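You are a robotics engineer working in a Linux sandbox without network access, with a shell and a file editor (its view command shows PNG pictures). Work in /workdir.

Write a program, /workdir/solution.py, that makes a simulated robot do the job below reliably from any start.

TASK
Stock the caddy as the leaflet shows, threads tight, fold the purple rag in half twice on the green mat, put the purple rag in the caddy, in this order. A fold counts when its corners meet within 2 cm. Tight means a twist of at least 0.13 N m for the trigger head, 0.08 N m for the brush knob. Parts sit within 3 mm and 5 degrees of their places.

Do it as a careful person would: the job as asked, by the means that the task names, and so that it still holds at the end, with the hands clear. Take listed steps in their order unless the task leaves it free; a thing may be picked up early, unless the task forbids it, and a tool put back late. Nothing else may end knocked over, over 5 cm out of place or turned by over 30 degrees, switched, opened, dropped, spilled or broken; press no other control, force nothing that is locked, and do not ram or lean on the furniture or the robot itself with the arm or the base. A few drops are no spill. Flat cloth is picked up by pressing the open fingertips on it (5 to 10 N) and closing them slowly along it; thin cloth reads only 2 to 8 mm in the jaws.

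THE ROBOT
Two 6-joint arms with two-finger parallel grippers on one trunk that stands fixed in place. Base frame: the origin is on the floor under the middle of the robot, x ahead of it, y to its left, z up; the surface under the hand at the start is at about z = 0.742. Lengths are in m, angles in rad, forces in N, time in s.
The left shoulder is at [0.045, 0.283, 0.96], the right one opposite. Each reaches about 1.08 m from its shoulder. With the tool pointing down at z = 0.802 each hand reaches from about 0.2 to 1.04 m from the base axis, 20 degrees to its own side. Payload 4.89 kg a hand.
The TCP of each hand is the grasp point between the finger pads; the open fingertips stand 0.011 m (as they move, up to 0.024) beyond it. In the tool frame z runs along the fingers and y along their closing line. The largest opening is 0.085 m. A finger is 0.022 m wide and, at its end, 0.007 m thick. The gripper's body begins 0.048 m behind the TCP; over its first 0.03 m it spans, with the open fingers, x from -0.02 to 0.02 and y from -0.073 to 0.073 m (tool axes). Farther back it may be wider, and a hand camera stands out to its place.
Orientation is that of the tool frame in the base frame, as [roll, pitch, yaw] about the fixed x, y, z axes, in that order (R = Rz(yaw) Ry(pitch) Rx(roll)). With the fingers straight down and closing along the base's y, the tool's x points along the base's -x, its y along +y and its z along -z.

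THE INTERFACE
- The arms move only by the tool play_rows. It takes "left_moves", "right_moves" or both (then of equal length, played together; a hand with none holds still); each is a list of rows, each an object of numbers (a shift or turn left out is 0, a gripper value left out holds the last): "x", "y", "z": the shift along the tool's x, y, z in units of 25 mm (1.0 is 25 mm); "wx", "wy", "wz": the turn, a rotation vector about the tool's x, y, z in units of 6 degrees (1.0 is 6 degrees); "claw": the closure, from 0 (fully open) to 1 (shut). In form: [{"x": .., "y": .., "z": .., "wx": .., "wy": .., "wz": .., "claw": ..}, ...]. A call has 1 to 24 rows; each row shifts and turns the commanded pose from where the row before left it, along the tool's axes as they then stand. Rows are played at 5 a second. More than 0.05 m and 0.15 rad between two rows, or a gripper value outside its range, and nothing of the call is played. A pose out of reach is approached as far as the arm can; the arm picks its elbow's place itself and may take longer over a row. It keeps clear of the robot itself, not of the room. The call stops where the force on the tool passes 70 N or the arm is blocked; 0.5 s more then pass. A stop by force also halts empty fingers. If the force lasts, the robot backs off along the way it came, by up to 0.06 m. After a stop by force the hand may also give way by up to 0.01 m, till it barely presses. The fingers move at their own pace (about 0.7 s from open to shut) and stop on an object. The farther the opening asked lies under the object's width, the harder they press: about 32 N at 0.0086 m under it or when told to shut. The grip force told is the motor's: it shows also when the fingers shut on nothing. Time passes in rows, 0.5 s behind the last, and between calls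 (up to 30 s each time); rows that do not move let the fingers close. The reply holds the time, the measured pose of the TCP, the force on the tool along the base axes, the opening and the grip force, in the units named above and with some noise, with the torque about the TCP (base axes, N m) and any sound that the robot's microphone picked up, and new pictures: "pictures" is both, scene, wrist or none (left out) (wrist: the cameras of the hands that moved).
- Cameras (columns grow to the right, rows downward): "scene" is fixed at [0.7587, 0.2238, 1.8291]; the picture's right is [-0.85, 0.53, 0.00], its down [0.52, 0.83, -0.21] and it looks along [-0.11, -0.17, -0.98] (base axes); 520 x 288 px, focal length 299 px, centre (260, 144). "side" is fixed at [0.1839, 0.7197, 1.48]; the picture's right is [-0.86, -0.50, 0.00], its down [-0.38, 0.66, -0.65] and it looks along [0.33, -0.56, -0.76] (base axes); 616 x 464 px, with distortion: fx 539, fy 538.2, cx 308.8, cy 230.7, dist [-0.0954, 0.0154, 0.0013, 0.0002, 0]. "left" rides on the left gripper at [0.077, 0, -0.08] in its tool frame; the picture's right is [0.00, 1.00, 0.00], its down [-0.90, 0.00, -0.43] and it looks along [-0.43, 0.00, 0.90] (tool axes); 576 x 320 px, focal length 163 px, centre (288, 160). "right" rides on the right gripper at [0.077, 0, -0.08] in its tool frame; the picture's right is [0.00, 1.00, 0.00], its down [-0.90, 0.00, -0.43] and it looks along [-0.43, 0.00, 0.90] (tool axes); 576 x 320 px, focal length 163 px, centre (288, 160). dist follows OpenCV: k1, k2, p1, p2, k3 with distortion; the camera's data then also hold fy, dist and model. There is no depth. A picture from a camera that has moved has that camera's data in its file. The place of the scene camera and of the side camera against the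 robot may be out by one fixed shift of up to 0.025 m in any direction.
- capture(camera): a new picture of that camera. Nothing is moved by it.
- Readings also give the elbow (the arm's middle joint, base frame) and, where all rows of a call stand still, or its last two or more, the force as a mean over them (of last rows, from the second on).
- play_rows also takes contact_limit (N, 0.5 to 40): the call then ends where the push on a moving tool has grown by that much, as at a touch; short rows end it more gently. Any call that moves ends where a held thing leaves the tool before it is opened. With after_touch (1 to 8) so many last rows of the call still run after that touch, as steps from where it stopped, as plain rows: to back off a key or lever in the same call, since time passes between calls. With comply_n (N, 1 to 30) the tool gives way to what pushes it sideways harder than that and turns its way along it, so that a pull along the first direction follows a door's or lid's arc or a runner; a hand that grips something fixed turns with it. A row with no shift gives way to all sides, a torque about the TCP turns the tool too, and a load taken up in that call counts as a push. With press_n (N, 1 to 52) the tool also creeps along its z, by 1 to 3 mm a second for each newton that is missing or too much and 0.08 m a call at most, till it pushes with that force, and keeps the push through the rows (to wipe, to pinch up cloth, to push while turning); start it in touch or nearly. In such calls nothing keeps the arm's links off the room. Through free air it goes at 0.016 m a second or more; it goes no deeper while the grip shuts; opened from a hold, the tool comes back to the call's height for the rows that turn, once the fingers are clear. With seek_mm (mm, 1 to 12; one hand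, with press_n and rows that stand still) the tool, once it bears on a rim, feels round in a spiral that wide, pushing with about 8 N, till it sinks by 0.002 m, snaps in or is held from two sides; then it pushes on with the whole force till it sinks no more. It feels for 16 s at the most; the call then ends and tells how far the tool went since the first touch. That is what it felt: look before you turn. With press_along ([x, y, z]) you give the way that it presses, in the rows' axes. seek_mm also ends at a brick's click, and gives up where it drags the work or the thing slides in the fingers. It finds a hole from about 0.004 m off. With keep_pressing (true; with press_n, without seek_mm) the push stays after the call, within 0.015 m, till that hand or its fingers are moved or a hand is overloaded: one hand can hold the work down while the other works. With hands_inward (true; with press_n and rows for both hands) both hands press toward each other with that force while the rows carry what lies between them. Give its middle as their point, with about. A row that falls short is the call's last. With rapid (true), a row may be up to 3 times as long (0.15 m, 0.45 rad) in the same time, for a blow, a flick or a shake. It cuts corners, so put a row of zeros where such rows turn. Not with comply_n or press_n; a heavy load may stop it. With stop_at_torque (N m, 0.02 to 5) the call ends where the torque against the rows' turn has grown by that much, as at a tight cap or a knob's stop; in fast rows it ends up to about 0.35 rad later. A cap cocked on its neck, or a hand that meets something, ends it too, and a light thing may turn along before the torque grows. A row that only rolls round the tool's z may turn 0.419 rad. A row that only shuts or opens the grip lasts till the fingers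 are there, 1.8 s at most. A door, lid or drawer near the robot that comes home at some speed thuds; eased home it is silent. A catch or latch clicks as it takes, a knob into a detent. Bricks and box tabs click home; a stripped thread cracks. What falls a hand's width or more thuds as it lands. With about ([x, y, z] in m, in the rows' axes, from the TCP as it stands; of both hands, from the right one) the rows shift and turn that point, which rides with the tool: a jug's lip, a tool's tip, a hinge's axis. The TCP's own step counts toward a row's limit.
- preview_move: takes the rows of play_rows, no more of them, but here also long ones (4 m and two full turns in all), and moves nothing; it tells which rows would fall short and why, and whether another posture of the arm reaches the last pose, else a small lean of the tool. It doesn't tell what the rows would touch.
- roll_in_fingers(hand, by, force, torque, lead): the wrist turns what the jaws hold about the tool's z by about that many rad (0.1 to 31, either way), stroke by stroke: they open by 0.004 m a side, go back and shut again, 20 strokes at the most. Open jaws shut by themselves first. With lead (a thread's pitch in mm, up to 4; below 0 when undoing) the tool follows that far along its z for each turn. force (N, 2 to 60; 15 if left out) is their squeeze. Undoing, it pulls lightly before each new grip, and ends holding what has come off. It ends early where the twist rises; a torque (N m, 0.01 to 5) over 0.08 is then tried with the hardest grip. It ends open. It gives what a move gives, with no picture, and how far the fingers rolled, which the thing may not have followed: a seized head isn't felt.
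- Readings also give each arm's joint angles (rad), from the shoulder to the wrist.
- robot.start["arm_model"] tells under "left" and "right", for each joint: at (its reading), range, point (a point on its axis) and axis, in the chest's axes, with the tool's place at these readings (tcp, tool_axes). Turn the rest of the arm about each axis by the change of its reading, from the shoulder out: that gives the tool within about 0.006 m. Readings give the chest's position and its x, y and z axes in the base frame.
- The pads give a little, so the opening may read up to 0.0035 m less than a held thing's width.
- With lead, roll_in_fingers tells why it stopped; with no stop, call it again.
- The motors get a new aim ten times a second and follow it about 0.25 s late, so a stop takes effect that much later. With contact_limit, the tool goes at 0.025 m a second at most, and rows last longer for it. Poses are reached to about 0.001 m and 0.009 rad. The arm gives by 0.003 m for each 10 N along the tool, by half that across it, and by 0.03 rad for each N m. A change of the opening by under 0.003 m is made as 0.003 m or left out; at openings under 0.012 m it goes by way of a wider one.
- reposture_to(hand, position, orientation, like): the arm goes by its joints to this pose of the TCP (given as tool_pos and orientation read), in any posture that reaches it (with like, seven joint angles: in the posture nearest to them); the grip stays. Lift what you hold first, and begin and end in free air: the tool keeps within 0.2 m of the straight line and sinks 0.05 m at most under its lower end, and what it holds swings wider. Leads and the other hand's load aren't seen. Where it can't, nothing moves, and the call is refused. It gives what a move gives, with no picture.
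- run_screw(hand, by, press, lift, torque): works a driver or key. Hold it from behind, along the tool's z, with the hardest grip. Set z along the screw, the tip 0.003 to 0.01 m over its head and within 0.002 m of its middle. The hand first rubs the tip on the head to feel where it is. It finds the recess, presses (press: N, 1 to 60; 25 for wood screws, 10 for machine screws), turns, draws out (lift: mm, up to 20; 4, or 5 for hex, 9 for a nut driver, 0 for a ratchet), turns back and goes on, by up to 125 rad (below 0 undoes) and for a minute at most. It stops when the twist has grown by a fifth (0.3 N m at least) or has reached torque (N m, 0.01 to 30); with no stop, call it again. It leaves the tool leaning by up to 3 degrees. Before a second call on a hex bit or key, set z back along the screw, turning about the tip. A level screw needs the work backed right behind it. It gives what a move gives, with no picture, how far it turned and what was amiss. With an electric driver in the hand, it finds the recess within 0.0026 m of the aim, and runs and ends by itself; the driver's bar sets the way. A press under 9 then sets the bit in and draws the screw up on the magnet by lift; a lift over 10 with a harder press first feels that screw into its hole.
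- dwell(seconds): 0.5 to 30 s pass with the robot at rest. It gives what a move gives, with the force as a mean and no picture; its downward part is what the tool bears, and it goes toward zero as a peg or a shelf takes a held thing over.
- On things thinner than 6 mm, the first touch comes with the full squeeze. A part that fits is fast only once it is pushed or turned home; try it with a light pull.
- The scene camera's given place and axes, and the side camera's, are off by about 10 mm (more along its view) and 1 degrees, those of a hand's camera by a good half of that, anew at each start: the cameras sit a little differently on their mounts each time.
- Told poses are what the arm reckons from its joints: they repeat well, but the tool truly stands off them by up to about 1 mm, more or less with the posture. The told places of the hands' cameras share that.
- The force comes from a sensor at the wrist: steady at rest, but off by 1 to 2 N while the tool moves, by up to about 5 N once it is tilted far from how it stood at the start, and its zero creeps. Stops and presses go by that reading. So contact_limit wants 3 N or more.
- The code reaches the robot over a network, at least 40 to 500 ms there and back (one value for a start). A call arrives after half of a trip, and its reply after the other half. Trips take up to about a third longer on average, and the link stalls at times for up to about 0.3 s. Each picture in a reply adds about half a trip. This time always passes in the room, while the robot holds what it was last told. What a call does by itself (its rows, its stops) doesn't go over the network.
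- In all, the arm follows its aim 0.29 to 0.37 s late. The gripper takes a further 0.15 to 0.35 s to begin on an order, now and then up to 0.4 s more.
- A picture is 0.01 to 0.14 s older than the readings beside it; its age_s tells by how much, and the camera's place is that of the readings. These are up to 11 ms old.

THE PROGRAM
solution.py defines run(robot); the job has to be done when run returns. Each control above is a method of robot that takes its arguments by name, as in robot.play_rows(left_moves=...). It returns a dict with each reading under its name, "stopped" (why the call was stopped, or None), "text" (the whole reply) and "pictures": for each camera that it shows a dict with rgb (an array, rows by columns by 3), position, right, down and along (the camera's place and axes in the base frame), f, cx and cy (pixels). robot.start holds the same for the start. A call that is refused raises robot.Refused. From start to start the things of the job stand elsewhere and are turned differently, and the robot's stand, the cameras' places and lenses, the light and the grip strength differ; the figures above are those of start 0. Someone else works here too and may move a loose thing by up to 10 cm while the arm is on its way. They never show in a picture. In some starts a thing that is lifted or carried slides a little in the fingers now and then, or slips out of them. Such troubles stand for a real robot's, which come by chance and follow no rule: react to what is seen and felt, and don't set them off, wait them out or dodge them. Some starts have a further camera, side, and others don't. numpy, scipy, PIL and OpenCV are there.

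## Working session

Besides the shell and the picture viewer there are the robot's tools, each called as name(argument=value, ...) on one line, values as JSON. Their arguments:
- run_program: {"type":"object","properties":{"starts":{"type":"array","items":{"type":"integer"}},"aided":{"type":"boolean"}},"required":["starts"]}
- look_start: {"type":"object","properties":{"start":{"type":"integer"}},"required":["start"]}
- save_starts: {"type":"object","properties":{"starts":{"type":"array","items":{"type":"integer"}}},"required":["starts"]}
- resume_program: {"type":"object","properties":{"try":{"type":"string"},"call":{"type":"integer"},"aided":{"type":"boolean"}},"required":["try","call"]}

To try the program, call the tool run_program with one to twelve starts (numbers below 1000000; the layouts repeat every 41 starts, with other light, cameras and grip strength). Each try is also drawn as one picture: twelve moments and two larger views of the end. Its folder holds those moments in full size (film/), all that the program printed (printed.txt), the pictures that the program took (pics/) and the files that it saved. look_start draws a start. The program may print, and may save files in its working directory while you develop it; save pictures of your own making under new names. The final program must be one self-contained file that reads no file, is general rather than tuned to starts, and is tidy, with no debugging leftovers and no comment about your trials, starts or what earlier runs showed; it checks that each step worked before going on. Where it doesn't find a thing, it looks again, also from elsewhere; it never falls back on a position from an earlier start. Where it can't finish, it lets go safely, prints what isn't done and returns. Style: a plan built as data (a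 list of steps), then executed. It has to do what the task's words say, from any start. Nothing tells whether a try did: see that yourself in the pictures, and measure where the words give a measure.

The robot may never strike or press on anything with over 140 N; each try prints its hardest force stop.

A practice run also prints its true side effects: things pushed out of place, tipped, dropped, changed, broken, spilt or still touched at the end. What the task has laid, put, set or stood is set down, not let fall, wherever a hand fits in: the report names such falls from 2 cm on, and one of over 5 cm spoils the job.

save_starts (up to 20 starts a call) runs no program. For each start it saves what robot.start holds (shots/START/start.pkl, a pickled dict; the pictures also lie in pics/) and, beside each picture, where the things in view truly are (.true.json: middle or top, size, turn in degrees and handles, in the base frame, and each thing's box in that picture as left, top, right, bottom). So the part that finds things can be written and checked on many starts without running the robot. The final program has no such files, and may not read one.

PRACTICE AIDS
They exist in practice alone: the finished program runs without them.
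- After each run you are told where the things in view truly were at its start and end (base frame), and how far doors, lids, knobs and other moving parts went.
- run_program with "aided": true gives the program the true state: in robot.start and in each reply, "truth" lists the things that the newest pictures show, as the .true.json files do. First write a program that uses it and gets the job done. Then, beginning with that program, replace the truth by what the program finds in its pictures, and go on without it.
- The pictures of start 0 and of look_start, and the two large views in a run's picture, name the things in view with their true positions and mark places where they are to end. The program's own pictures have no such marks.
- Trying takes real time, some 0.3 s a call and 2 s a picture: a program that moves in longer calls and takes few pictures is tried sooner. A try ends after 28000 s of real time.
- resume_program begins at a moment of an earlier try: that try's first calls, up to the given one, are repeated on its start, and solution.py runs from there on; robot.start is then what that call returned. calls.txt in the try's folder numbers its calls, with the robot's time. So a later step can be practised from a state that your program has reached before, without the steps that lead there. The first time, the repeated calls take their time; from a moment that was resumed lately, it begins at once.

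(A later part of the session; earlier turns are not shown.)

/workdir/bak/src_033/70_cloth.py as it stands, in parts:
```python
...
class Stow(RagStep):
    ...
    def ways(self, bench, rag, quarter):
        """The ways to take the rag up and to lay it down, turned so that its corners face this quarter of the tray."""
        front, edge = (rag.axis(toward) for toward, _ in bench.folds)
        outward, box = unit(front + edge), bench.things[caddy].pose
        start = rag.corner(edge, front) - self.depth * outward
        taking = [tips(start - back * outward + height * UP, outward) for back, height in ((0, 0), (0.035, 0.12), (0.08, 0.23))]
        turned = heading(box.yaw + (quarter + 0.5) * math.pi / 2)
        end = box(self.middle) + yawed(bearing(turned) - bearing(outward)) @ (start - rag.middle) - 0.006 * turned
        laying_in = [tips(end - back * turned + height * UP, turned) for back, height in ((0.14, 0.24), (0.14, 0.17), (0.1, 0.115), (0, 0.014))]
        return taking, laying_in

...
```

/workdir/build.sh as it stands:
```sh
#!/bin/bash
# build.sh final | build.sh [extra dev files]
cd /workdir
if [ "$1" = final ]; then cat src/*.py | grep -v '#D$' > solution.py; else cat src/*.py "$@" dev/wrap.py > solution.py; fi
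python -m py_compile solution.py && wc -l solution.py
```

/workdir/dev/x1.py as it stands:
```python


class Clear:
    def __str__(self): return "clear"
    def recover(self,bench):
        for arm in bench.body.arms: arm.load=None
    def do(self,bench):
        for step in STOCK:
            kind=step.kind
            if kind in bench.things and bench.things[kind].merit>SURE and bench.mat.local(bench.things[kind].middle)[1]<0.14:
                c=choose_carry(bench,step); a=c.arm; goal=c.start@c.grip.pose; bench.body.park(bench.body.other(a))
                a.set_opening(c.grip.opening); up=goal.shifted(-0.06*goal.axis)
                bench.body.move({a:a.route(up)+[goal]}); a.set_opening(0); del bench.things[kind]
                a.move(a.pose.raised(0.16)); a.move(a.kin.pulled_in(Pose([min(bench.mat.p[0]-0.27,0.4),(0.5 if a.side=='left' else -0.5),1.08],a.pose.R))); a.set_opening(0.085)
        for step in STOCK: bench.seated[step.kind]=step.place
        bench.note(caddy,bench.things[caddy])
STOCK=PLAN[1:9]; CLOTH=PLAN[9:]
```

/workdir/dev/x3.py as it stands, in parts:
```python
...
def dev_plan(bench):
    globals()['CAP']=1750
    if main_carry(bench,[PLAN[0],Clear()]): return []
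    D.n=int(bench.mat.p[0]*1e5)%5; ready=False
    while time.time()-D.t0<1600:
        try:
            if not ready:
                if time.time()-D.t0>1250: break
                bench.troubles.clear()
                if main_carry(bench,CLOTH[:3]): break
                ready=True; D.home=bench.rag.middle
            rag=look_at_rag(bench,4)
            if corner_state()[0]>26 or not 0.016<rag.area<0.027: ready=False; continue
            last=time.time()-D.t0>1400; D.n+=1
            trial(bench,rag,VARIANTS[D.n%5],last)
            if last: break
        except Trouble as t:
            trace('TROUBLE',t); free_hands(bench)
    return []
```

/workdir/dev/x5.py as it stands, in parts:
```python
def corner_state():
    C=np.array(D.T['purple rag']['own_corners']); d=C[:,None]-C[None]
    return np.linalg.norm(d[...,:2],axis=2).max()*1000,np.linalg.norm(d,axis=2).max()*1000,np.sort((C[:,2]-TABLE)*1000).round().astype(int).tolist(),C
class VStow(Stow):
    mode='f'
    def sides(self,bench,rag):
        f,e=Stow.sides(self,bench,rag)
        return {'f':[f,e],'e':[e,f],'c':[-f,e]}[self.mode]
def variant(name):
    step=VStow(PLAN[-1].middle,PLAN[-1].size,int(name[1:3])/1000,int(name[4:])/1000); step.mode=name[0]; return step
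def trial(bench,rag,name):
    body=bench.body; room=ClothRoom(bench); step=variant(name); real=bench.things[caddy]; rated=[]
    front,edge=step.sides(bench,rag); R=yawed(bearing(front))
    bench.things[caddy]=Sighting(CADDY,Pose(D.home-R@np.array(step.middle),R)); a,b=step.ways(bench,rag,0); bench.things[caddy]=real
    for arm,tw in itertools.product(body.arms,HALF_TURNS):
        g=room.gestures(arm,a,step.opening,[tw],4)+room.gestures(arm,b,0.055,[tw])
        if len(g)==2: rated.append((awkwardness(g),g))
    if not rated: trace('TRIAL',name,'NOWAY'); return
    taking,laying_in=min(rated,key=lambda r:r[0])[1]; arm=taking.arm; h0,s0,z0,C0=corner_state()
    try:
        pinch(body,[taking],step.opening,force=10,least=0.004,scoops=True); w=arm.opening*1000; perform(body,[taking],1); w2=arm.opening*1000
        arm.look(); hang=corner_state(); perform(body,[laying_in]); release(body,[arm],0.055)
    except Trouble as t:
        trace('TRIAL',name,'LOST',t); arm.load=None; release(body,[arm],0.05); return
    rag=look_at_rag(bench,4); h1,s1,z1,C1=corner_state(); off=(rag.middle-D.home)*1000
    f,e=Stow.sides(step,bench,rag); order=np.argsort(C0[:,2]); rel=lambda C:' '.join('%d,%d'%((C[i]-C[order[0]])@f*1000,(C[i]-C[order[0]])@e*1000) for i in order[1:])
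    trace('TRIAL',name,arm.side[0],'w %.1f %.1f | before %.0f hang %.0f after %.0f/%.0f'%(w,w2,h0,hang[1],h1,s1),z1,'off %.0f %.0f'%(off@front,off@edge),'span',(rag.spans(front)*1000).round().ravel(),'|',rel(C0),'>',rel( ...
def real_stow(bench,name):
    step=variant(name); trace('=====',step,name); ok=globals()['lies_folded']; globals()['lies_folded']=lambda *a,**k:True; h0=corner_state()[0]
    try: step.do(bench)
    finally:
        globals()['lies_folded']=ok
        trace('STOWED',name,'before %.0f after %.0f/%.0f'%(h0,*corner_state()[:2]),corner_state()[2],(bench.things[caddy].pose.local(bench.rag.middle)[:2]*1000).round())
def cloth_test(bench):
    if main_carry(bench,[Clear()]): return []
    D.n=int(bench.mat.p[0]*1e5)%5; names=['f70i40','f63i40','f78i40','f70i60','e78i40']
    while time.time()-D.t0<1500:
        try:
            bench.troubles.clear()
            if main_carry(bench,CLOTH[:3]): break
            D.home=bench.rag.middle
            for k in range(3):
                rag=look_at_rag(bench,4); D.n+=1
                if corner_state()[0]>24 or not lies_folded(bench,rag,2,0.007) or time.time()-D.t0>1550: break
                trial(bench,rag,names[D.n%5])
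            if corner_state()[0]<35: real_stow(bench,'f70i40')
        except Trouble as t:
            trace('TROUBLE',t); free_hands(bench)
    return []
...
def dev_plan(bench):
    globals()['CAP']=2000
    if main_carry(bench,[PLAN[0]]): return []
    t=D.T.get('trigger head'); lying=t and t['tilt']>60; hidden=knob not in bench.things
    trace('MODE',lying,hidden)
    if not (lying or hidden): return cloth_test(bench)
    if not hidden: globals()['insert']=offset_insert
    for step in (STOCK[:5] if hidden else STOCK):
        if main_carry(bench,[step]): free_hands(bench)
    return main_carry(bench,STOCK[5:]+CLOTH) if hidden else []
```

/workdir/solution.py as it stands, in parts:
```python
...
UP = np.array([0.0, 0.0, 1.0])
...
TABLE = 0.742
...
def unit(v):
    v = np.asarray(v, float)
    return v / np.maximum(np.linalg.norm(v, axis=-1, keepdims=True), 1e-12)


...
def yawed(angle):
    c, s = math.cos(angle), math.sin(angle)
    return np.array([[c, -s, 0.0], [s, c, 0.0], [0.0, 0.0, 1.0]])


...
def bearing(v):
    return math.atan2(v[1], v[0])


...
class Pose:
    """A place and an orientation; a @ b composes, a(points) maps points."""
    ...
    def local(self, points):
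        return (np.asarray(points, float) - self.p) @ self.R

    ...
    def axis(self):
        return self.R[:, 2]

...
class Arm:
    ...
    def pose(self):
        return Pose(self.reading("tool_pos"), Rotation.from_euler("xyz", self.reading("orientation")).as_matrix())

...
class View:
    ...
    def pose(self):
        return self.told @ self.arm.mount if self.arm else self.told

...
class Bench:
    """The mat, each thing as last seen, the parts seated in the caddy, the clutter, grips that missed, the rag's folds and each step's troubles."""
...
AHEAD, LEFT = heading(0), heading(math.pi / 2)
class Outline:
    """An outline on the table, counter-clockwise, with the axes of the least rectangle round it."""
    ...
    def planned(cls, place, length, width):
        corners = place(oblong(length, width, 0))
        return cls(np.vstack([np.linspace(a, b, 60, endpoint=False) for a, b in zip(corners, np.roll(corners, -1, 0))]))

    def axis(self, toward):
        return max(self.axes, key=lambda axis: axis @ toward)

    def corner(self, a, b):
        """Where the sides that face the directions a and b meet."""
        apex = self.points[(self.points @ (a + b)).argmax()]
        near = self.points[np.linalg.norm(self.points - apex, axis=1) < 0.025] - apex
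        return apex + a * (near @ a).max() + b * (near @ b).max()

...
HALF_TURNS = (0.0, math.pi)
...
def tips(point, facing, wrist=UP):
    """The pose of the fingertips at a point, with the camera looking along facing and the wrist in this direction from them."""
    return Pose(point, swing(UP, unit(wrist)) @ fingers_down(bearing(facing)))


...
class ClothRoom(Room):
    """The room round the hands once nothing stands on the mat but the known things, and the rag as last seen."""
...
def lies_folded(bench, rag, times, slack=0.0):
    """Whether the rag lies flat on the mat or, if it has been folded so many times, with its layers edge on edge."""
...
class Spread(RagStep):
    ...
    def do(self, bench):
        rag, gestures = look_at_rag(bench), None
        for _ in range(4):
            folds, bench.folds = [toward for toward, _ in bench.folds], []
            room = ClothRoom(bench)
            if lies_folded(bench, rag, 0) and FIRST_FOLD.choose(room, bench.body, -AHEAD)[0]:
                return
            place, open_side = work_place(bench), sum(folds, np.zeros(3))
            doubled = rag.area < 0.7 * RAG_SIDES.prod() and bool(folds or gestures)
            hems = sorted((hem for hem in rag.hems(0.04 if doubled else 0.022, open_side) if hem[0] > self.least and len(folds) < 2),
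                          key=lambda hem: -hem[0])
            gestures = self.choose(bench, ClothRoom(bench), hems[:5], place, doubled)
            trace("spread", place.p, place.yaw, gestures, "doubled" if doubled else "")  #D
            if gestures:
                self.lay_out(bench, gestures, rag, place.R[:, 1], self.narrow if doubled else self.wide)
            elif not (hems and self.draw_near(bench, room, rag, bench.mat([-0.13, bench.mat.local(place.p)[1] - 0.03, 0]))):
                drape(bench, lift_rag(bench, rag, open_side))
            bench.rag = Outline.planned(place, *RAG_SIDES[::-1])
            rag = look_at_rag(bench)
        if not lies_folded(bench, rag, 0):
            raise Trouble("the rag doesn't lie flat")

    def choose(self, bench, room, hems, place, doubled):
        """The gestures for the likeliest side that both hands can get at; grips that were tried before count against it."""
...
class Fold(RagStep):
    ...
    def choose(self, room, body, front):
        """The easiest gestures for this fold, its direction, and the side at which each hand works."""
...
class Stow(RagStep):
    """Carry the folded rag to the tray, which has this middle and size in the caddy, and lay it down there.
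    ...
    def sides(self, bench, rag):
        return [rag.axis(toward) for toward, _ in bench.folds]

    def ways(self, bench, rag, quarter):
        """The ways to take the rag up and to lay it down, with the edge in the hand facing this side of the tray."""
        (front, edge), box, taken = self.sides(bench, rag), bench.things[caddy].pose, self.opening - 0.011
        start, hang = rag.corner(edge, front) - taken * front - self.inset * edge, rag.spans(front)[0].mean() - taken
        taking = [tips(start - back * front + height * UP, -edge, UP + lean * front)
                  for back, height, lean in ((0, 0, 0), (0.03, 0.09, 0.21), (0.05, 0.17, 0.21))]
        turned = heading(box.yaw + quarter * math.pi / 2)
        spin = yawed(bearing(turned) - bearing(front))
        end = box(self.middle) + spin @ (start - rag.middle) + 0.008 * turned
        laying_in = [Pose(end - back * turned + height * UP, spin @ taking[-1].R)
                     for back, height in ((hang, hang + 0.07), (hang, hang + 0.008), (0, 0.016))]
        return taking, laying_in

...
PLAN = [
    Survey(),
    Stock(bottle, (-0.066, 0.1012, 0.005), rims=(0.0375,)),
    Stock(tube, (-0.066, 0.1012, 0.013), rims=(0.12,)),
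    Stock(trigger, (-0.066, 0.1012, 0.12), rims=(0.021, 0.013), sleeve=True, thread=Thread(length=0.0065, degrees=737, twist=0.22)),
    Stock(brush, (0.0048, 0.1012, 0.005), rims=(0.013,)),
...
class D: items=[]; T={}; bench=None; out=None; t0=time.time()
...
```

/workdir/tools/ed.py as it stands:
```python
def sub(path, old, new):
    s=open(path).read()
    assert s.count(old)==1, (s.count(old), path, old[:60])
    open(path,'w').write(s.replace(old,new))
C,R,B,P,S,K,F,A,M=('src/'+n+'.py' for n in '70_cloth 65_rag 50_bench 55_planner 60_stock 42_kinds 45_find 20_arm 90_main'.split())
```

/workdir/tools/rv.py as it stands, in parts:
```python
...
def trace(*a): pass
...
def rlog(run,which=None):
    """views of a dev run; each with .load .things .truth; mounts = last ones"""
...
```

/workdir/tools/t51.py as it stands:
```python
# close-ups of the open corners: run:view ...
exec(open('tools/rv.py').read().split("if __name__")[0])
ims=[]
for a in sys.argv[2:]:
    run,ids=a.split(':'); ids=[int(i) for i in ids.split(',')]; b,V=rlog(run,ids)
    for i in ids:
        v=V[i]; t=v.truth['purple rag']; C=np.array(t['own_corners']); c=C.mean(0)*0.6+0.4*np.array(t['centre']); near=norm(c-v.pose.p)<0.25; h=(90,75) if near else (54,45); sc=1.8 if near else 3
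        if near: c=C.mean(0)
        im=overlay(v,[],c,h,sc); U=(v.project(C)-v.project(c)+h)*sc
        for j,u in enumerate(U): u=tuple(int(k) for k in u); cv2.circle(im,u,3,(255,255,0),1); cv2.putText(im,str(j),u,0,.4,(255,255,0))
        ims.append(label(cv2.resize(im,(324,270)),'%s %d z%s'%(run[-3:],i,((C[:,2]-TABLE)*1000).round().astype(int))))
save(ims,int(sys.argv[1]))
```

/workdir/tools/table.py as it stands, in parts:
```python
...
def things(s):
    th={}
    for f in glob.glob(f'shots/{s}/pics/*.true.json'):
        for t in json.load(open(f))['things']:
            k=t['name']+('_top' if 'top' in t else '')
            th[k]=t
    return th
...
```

```bash
cd /workdir; export OMP_NUM_THREADS=1; cat dev/x3.py | cut -c1-260 | head -50; cat runs/029_*/dev.txt | grep TRIAL | cut -c14-170 | sort; python tools/t51.py 4 034_start369:28,30 034_start397:33,35 034_start386:30,32 034_start375:30,32
```

```text
def corner_state():
    C=np.array(D.T['purple rag']['own_corners']); d=C[:,None]-C[None]
    return np.linalg.norm(d[...,:2],axis=2).max()*1000,np.linalg.norm(d,axis=2).max()*1000,np.sort((C[:,2]-TABLE)*1000).round().astype(int).tolist(),C
VARIANTS='ABCDE'
def trial_ways(bench,rag,v,middle,spin=np.eye(3)):
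    front,edge=(rag.axis(t) for t,_ in bench.folds); c=rag.corner(edge,front)
    if v in 'CD':
        d={'C':0.032,'D':0.043}[v]; g=unit(edge+front); s=c-d*g
        taking=[tips(s-b*g+h*UP,g) for b,h in ((0,0),(0.035,0.12),(0.08,0.23))]
        end=middle+(0.098-d)*spin@g
        return taking,[Pose(end-b*spin@g+h*UP,spin@taking[-1].R) for b,h in ((0.155,0.22),(0.155,0.16),(0.1,0.11),(0,0.014))],0.083
    s=c-0.03*front-0.026*edge
    taking=[tips(s-b*edge+h*UP,-front,UP+l*edge) for b,h,l in ((0,0,0),(0.03,0.1,0.21),(0.06,0.19,0.21))]
    end=middle+spin@((0.037 if v=='A' else 0.03)*edge+0.043*front)
    return taking,[Pose(end-b*spin@edge+h*UP,spin@taking[-1].R) for b,h in ((0.11,0.19),(0.11,0.125),(0.07,0.09),(0,0.016))],0.063
def sweep(arm,goal,edge,rise,force=12):
    arm.move(goal.raised(0.024),goal.raised(-0.008),step=0.004,contact_limit=4)
    down=(-arm.pose.R[2]).tolist(); arm.rest(2,press_n=force,press_along=down)
    P=arm.pose; o0=arm.opening; sg=np.sign(P.R[:,1]@edge); pivot=P([0,-sg*(o0/2+0.0035),finger_reach(o0)])
    t0=math.asin(-sg*P.R[2,1]); axis=np.cross(UP,edge); ops=np.linspace(o0,0,2+int(o0/0.0055))[1:]; poses=[]
    for o in (*ops,0,0):
        o=max(o,0.012); t=min(0.44,math.asin(0.011/(o+0.007))) if rise else t0
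        R=turn(axis*(max(t,t0)-t0))@P.R; poses.append(Pose(pivot-R@[0,-sg*(o/2+0.0035),finger_reach(o)],R))
    rows=[dict(r,claw=float(1-o/FULL_OPENING)) for r,o in zip(arm.rows(poses),(*ops,0,0))]
    if not arm.play(rows,press_n=force,press_along=down): arm.set_opening(0)
    trace('pinch',arm,goal)
def trial(bench,rag,v,real=False):
    global BITE_DIP
    body=bench.body; room=ClothRoom(bench); BITE_DIP={'A':0,'B':0.0025,'E':0.0025}.get(v,0); rated=[]
    front,edge=(rag.axis(t) for t,_ in bench.folds)
    if real: targets=[(bench.things[caddy].pose(PLAN[-1].middle),yawed(bench.things[caddy].pose.yaw+q*math.pi/2-bearing(edge))) for q in range(4)]
    else: targets=[(D.home,np.eye(3))]
    for arm,(m,spin),tw in itertools.product(body.arms,targets,HALF_TURNS):
        a,b,op=trial_ways(bench,rag,v,m,spin)
        g=room.gestures(arm,a,op,[tw],0 if v in 'CD' else 4)+room.gestures(arm,b,0.05,[tw])
        if len(g)==2:
            gap=min(next(room.gaps(p,0.05))[2:].min() for p in g[1].poses)
            rated.append((awkwardness(g)+0.05*abs(arm.kin.solve(g[0].poses[0])[1]-arm.kin.solve(g[1].poses[0])[1])-20*min(gap,0.03),g))
    BITE_DIP=0.0035
    if not rated: trace('TRIAL',v,'NOWAY'); return
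    taking,laying_in=min(rated,key=lambda r:r[0])[1]; arm=taking.arm; h0,s0,z0,C0=corner_state(); goal=taking.poses[0]
    body.park(body.other(arm)); arm.set_opening(op); arm.travel(goal.raised(0.03))
    if v in 'BE': sweep(arm,goal,edge,v=='E')
    else: gather(arm,goal,{'A':12,'C':7,'D':10}[v])
    w=arm.opening*1000; dz=(arm.pose.p[2]-goal.p[2])*1000
    try:
        arm.load=Load('rag',0.0006); perform(body,[taking],1); w2=arm.opening*1000; arm.load.hang=0.15
        arm.look(); hang=corner_state()
 TRIAL A r w 11.2 9.5 dz 9.6 | before 16 hang 213 after 93/93 [2, 3, 3, 9] off [  3. -10.] span [180. 154. 102. 152.]
 TRIAL A r w 11.7 10.4 dz 6.1 | before 24 hang 44 after 33/34 [2, 6, 11, 19] off [-6.  9.] span [118. 132. 152. 154.]
 TRIAL A r w 13.0 11.2 dz 9.7 | before 15 hang 34 after 18/22 [2, 2, 9, 16] off [-2. -3.] span [141. 141. 141. 154.]
 TRIAL AR l w 8.1 8.1 dz 8.2 | before 17 hang 230 after 138/138 [7, 7, 11, 22] off [-11. -14.] span [157. 168. 139. 181.]
 TRIAL B l w 11.5 10.5 dz 8.1 | before 15 hang 37 after 25/33 [2, 7, 13, 23] off [-6. -0.] span [139. 132. 154. 152.]
 TRIAL B l w 14.0 10.8 dz 8.1 | before 19 hang 43 after 18/24 [7, 10, 15, 27] off [-9. -4.] span [136. 142. 151. 159.]
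 TRIAL BR r w 13.3 11.5 dz 8.4 | before 19 hang 37 after 33/38 [7, 13, 17, 27] off [-5. -7.] span [152. 162. 146. 166.]
 TRIAL BR r w 16.7 14.7 dz 7.0 | before 18 hang 40 after 15/24 [7, 12, 13, 30] off [-15. -13.] span [153. 145. 142. 157.]
 TRIAL C l w 9.5 9.2 dz 0.2 | before 25 hang 32 after 18/28 [2, 8, 19, 26] off [11. -5.] span [120. 131. 153. 151.]
 TRIAL C r w 10.8 10.8 dz 4.0 | before 18 hang 18 after 30/33 [13, 20, 24, 26] off [16.  7.] span [135. 132. 142. 159.]
 TRIAL C r w 9.6 9.1 dz 0.2 | before 9 hang 28 after 14/21 [7, 10, 21, 25] off [16.  4.] span [129. 136. 146. 154.]
 TRIAL D l w 12.5 12.0 dz 2.2 | before 18 hang 22 after 22/26 [5, 11, 22, 26] off [-1. -4.] span [107. 128. 151. 154.]
 TRIAL D r w 10.7 10.4 dz 7.6 | before 9 hang 227 after 176/176 [10, 11, 12, 19] off [23. -7.] span [217.  93. 133. 146.]
 TRIAL D r w 13.5 13.5 dz 2.5 | before 14 hang 23 after 17/24 [14, 17, 29, 33] off [2. 1.] span [118. 128. 142. 156.]
 TRIAL E l w 12.0 11.7 dz 3.2 | before 20 hang 31 after 24/27 [3, 8, 16, 16] off [-5.  4.] span [120. 129. 150. 155.]
 TRIAL E l w 9.5 8.5 dz 3.4 | before 15 hang 41 after 16/23 [2, 4, 6, 18] off [-7. -1.] span [139. 136. 147. 157.]
 TRIAL E l w 9.7 8.6 dz 4.5 | before 17 hang 36 after 15/23 [2, 8, 12, 19] off [ -3. -12.] span [143. 142. 147. 153.]
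 TRIAL E r w 12.5 10.7 dz 4.5 | before 25 hang 32 after 28/28 [2, 6, 10, 11] off [-4.  5.] span [122. 128. 150. 153.]
```

View /workdir/view/a.png

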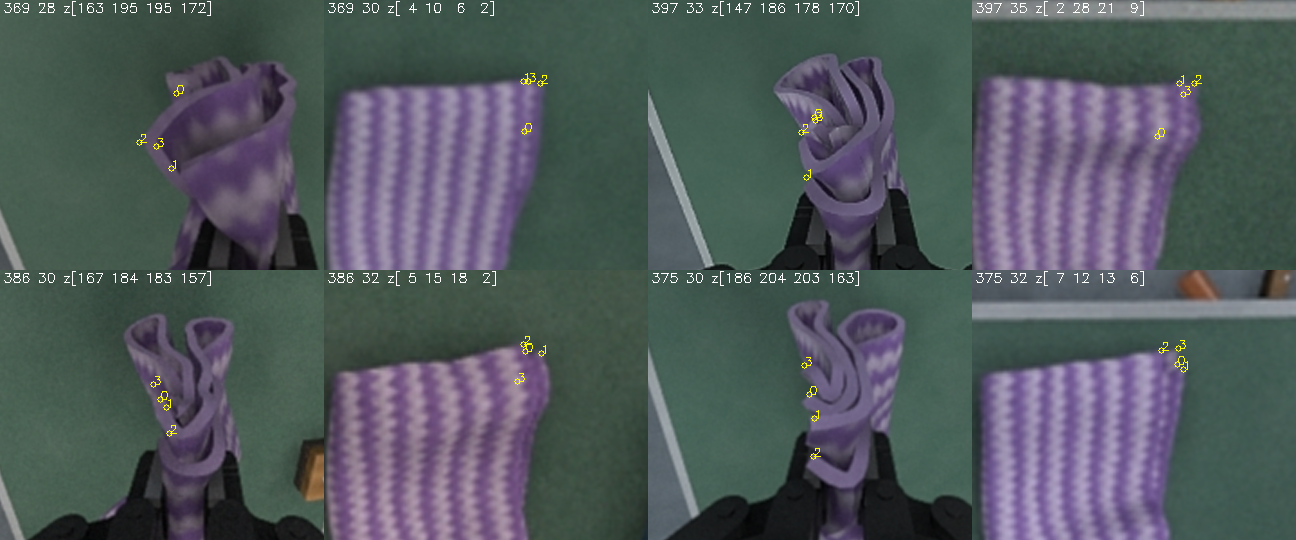

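```bash
cd /workdir; export OMP_NUM_THREADS=1 OPENBLAS_NUM_THREADS=1; grep -n "^CADDY" -A6 src/35_models.py | cut -c1-220; python - <<'EOF'
exec(open('tools/ed.py').read())
sub(C,'''trace("spread", place.p, place.yaw, gestures, "doubled" if doubled else "")''','''trace("spread", place.p, place.yaw, "doubled" if doubled else "", gestures)''')
sub(C,'''        return [rag.axis(toward) for toward, _ in bench.folds]
''','''        front, edge = (rag.axis(toward) for toward, _ in bench.folds)
        return -edge, front
''')
sub(C,'+ 0.008 * turned','+ 0.014 * turned')
sub(C,'((hang, hang + 0.07), (hang, hang + 0.008), (0, 0.016))','((hang + 0.025, hang + 0.07), (hang + 0.025, hang + 0.014), (hang - 0.02, hang - 0.012), (0, 0.016))')
s=open('dev/x5.py').read()
i=s.index('class VStow'); j=s.index('def trial(')
s=s[:i]+'''class VStow(Stow):
    mode='f'
    def sides(self,bench,rag):
        f,e=(rag.axis(t) for t,_ in bench.folds)
        return {'f':[f,e],'e':[e,f],'c':[-f,e],'k':[-e,f],'s':[-e,-f]}[self.mode]
    def ways(self,bench,rag,quarter):
        if self.mode!='s': return Stow.ways(self,bench,rag,quarter)
        front,edge=self.sides(bench,rag); outward,box=unit(front+edge),bench.things[caddy].pose
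        start=rag.corner(edge,front)-self.inset*outward
        taking=[tips(start-back*outward+height*UP,outward) for back,height in ((0,0),(0.035,0.12),(0.08,0.23))]
        spin=yawed(box.yaw+quarter*math.pi/2-bearing(front)); turned=spin@outward
        end=box(self.middle)+spin@(start-rag.middle)+0.0*turned
        return taking,[tips(end-back*turned+height*UP,turned) for back,height in ((0.185,0.25),(0.185,0.185),(0.135,0.15),(0,0.014))]
real_gestures=ClothRoom.gestures; real_pinch=pinch
def gestures2(self,arm,way,opening,twists=HALF_TURNS,layers=0): return real_gestures(self,arm,way,opening,twists,0 if opening>0.084 else layers)
ClothRoom.gestures=gestures2
def pinch(body,gestures,opening,force=7,least=0.0012,middle=None,scoops=False):
    return real_pinch(body,gestures,opening,7 if opening>0.084 else force,least,middle,scoops and opening<0.084)
def variant(name):
    step=VStow(PLAN[-1].middle,PLAN[-1].size,int(name[1:3])/1000,int(name[4:])/1000); step.mode=name[0]; return step
'''+s[j:]
s=s.replace("f,e=Stow.sides(step,bench,rag); order=np.argsort(C0[:,2])","f,e=(rag.axis(t) for t,_ in bench.folds); order=np.argsort(C0[:,2])")
s=s.replace("names=['f70i40','f63i40','f78i40','f70i60','e78i40']","names=['k70i70','k52i70','k63i40','c63i60','s85i30']")
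s=s.replace("for k in range(3):","for k in range(5):").replace("corner_state()[0]>24 or not lies_folded(bench,rag,2,0.007) or time.time()-D.t0>1550","corner_state()[0]>33 or not lies_folded(bench,rag,2,0.018) or time.time()-D.t0>1480")
s=s.replace("real_stow(bench,'f70i40')","real_stow(bench,names[D.n%5])").replace("time.time()-D.t0<1500","time.time()-D.t0<1250").replace("globals()['CAP']=2000","globals()['CAP']=1750")
s=s.replace("if not (lying or hidden): return cloth_test(bench)","return cloth_test(bench)").replace("D.n=int(bench.mat.p[0]*1e5)%5","D.n=int(bench.things[caddy].pose.p[0]*1e6)%5")
open('dev/x5.py','w').write(s)
EOF
./build.sh dev/x1.py dev/x5.py; cat > tools/t58.py <<'EOF'
exec(open('tools/rv.py').read().split("if __name__")[0])
import solution as S
for run,i in (('034_start369',26),('034_start397',29)):
    b,V=rlog(run,[i]); bench=Bench(b); v=V[i]; bench.mat=v.mat; bench.things=v.things; bench.clutter=b.clutter
    place=Pose(np.r_[np.array(v.truth['purple rag']['centre'])[:2],TABLE]); rag=bench.rag=Outline.planned(place,0.15,0.14); bench.folds=[(-AHEAD,0),(LEFT,0)]
    for n in ['k70i70','k52i70','k63i40','c63i60','s85i30']:
        st=S.variant(n)
        try: g=st.choose(bench,rag); print(run,n,g[0].arm.side,round(g[0].cost,2),round(g[1].cost,2),((g[0].poses[0].p-place.p)*1000).round(),(bench.things[caddy].pose.local(np.array([p.p for p in g[1].poses]))*1000).round().tolist())
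        except Trouble as t: print(run,n,t)
EOF
python tools/t58.py
```

```text
5:CADDY = Shape(
6-    block(194.3, 200.3, 0, 5, (0, -42), **BLUE), block(200.5, 85, 0, 5, (0, 103), **BLUE),
7-    *(block(3.6, 207.5, 0, 28, (x, -42), **BLUE) for x in (-98.95, 98.95)),
8-    *(block(201.5, 3.6, 0, 28, (0, y), **BLUE) for y in (-143.95, 59.95)),
9-    block(57.7, 57.7, 5, 42.5, (-66, 101.2), wall=3.6, **BLUE), block(44, 78, 5, 18, (4.8, 101.2), wall=3.4, **BLUE),
10-    rod(30.2, 5, 48, (70, 101.2), bore=22.1, **BLUE))
11-
2623 solution.py
Traceback (most recent call last):
  File "/workdir/tools/t58.py", line 8, in <module>
    try: g=st.choose(bench,rag); print(run,n,g[0].arm.side,round(g[0].cost,2),round(g[1].cost,2),((g[0].poses[0].p-place.p)*1000).round(),(bench.things[caddy].pose.local(np.array([p.p for p in g[1].poses]))*1000).round().tolist())
           ~~~~~~~~~^^^^^^^^^^^
  File "/workdir/solution.py", line 2352, in choose
    taking, laying_in = self.ways(bench, rag, quarter)
                        ~~~~~~~~~^^^^^^^^^^^^^^^^^^^^^
  File "/workdir/solution.py", line 2474, in ways
    if self.mode!='s': return Stow.ways(self,bench,rag,quarter)
                              ~~~~~~~~~^^^^^^^^^^^^^^^^^^^^^^^^
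  File "/workdir/solution.py", line 2338, in ways
    (front, edge), box, taken = self.sides(bench, rag), bench.things[caddy].pose, self.opening - 0.011
                                                        ~~~~~~~~~~~~^^^^^^^
KeyError: Kind(name='caddy', shape=<solution.Shape object at 0x7f91f39bead0>, telling=('blue',), symmetry=1, holds=(), twins=(<solution.Pose object at 0x7f91f39bee90>,), flat=True, ends_alike=False, closed_end=False, squeeze=0.085, least_merit=0.0)
```

```bash
cd /workdir; export OMP_NUM_THREADS=1 OPENBLAS_NUM_THREADS=1; head -8 tools/rv.py | cut -c1-200; sed -i 's/^import solution as S//; s/S\.variant/variant/' tools/t58.py; python tools/t58.py 2>&1 | tail -12 | cut -c1-220
```

```text
exec(open('tools/load.py').read())
def trace(*a): pass
KINDS={k.name:k for k in (caddy,rack,*PARTS)}
NAMES={'bottle':'square bottle','brush':'seat brush'}
def rlog(run,which=None):
    """views of a dev run; each with .load .things .truth; mounts = last ones"""
    run=run if run.startswith('runs/') else 'runs/'+run
    d=pickle.load(open(f'{run}/log.pkl','rb')); r=Rb(); r.start=d['start']; b=Body(r); out={}
Traceback (most recent call last):
  File "/workdir/tools/t58.py", line 7, in <module>
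    st=variant(n)
       ^^^^^^^
NameError: name 'variant' is not defined
```

```bash
cd /workdir; export OMP_NUM_THREADS=1 OPENBLAS_NUM_THREADS=1; sed -i "1a exec(open('dev/x5.py').read())" tools/t58.py; python tools/t58.py 2>&1 | tail -12 | cut -c1-220
```

```text
034_start369 k70i70 right 0.0 0.0 [ -5. -46.  24.] [[5.0, -118.0, 179.0], [5.0, -118.0, 123.0], [5.0, -73.0, 97.0], [5.0, -12.0, 44.0]]
034_start369 k52i70 right 0.0 0.0 [ -5. -56.  23.] [[5.0, -118.0, 197.0], [5.0, -118.0, 141.0], [5.0, -73.0, 115.0], [5.0, 6.0, 44.0]]
034_start369 k63i40 right 0.0 0.0 [-35. -49.  24.] [[-76.0, -77.0, 186.0], [-76.0, -77.0, 130.0], [-31.0, -77.0, 104.0], [37.0, -77.0, 44.0]]
034_start369 c63i60 left 0.0 0.0 [54. 10. 24.] [[-10.0, -123.0, 196.0], [-10.0, -123.0, 140.0], [-10.0, -78.0, 114.0], [-10.0, -0.0, 44.0]]
034_start369 s85i30 right 0.0 0.0 [ 54. -49.  24.] [[77.0, -124.0, 279.0], [77.0, -124.0, 214.0], [42.0, -89.0, 179.0], [-54.0, 7.0, 43.0]]
034_start397 k70i70 left 0.0 0.0 [ -5. -46.  24.] [[-76.0, -47.0, 179.0], [-76.0, -47.0, 123.0], [-31.0, -47.0, 97.0], [30.0, -47.0, 44.0]]
034_start397 k52i70 left 0.0 0.0 [ -5. -56.  23.] [[5.0, -118.0, 197.0], [5.0, -118.0, 141.0], [5.0, -73.0, 115.0], [5.0, 6.0, 44.0]]
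034_start397 k63i40 left 0.0 0.0 [-35. -49.  24.] [[-76.0, -77.0, 186.0], [-76.0, -77.0, 130.0], [-31.0, -77.0, 104.0], [37.0, -77.0, 44.0]]
034_start397 c63i60 left 0.0 0.0 [54. 10. 24.] [[-10.0, -123.0, 196.0], [-10.0, -123.0, 140.0], [-10.0, -78.0, 114.0], [-10.0, -0.0, 44.0]]
034_start397 s85i30 left 0.0 0.0 [ 54. -49.  24.] [[-82.0, -119.0, 279.0], [-82.0, -119.0, 214.0], [-47.0, -84.0, 179.0], [49.0, 12.0, 43.0]]
```

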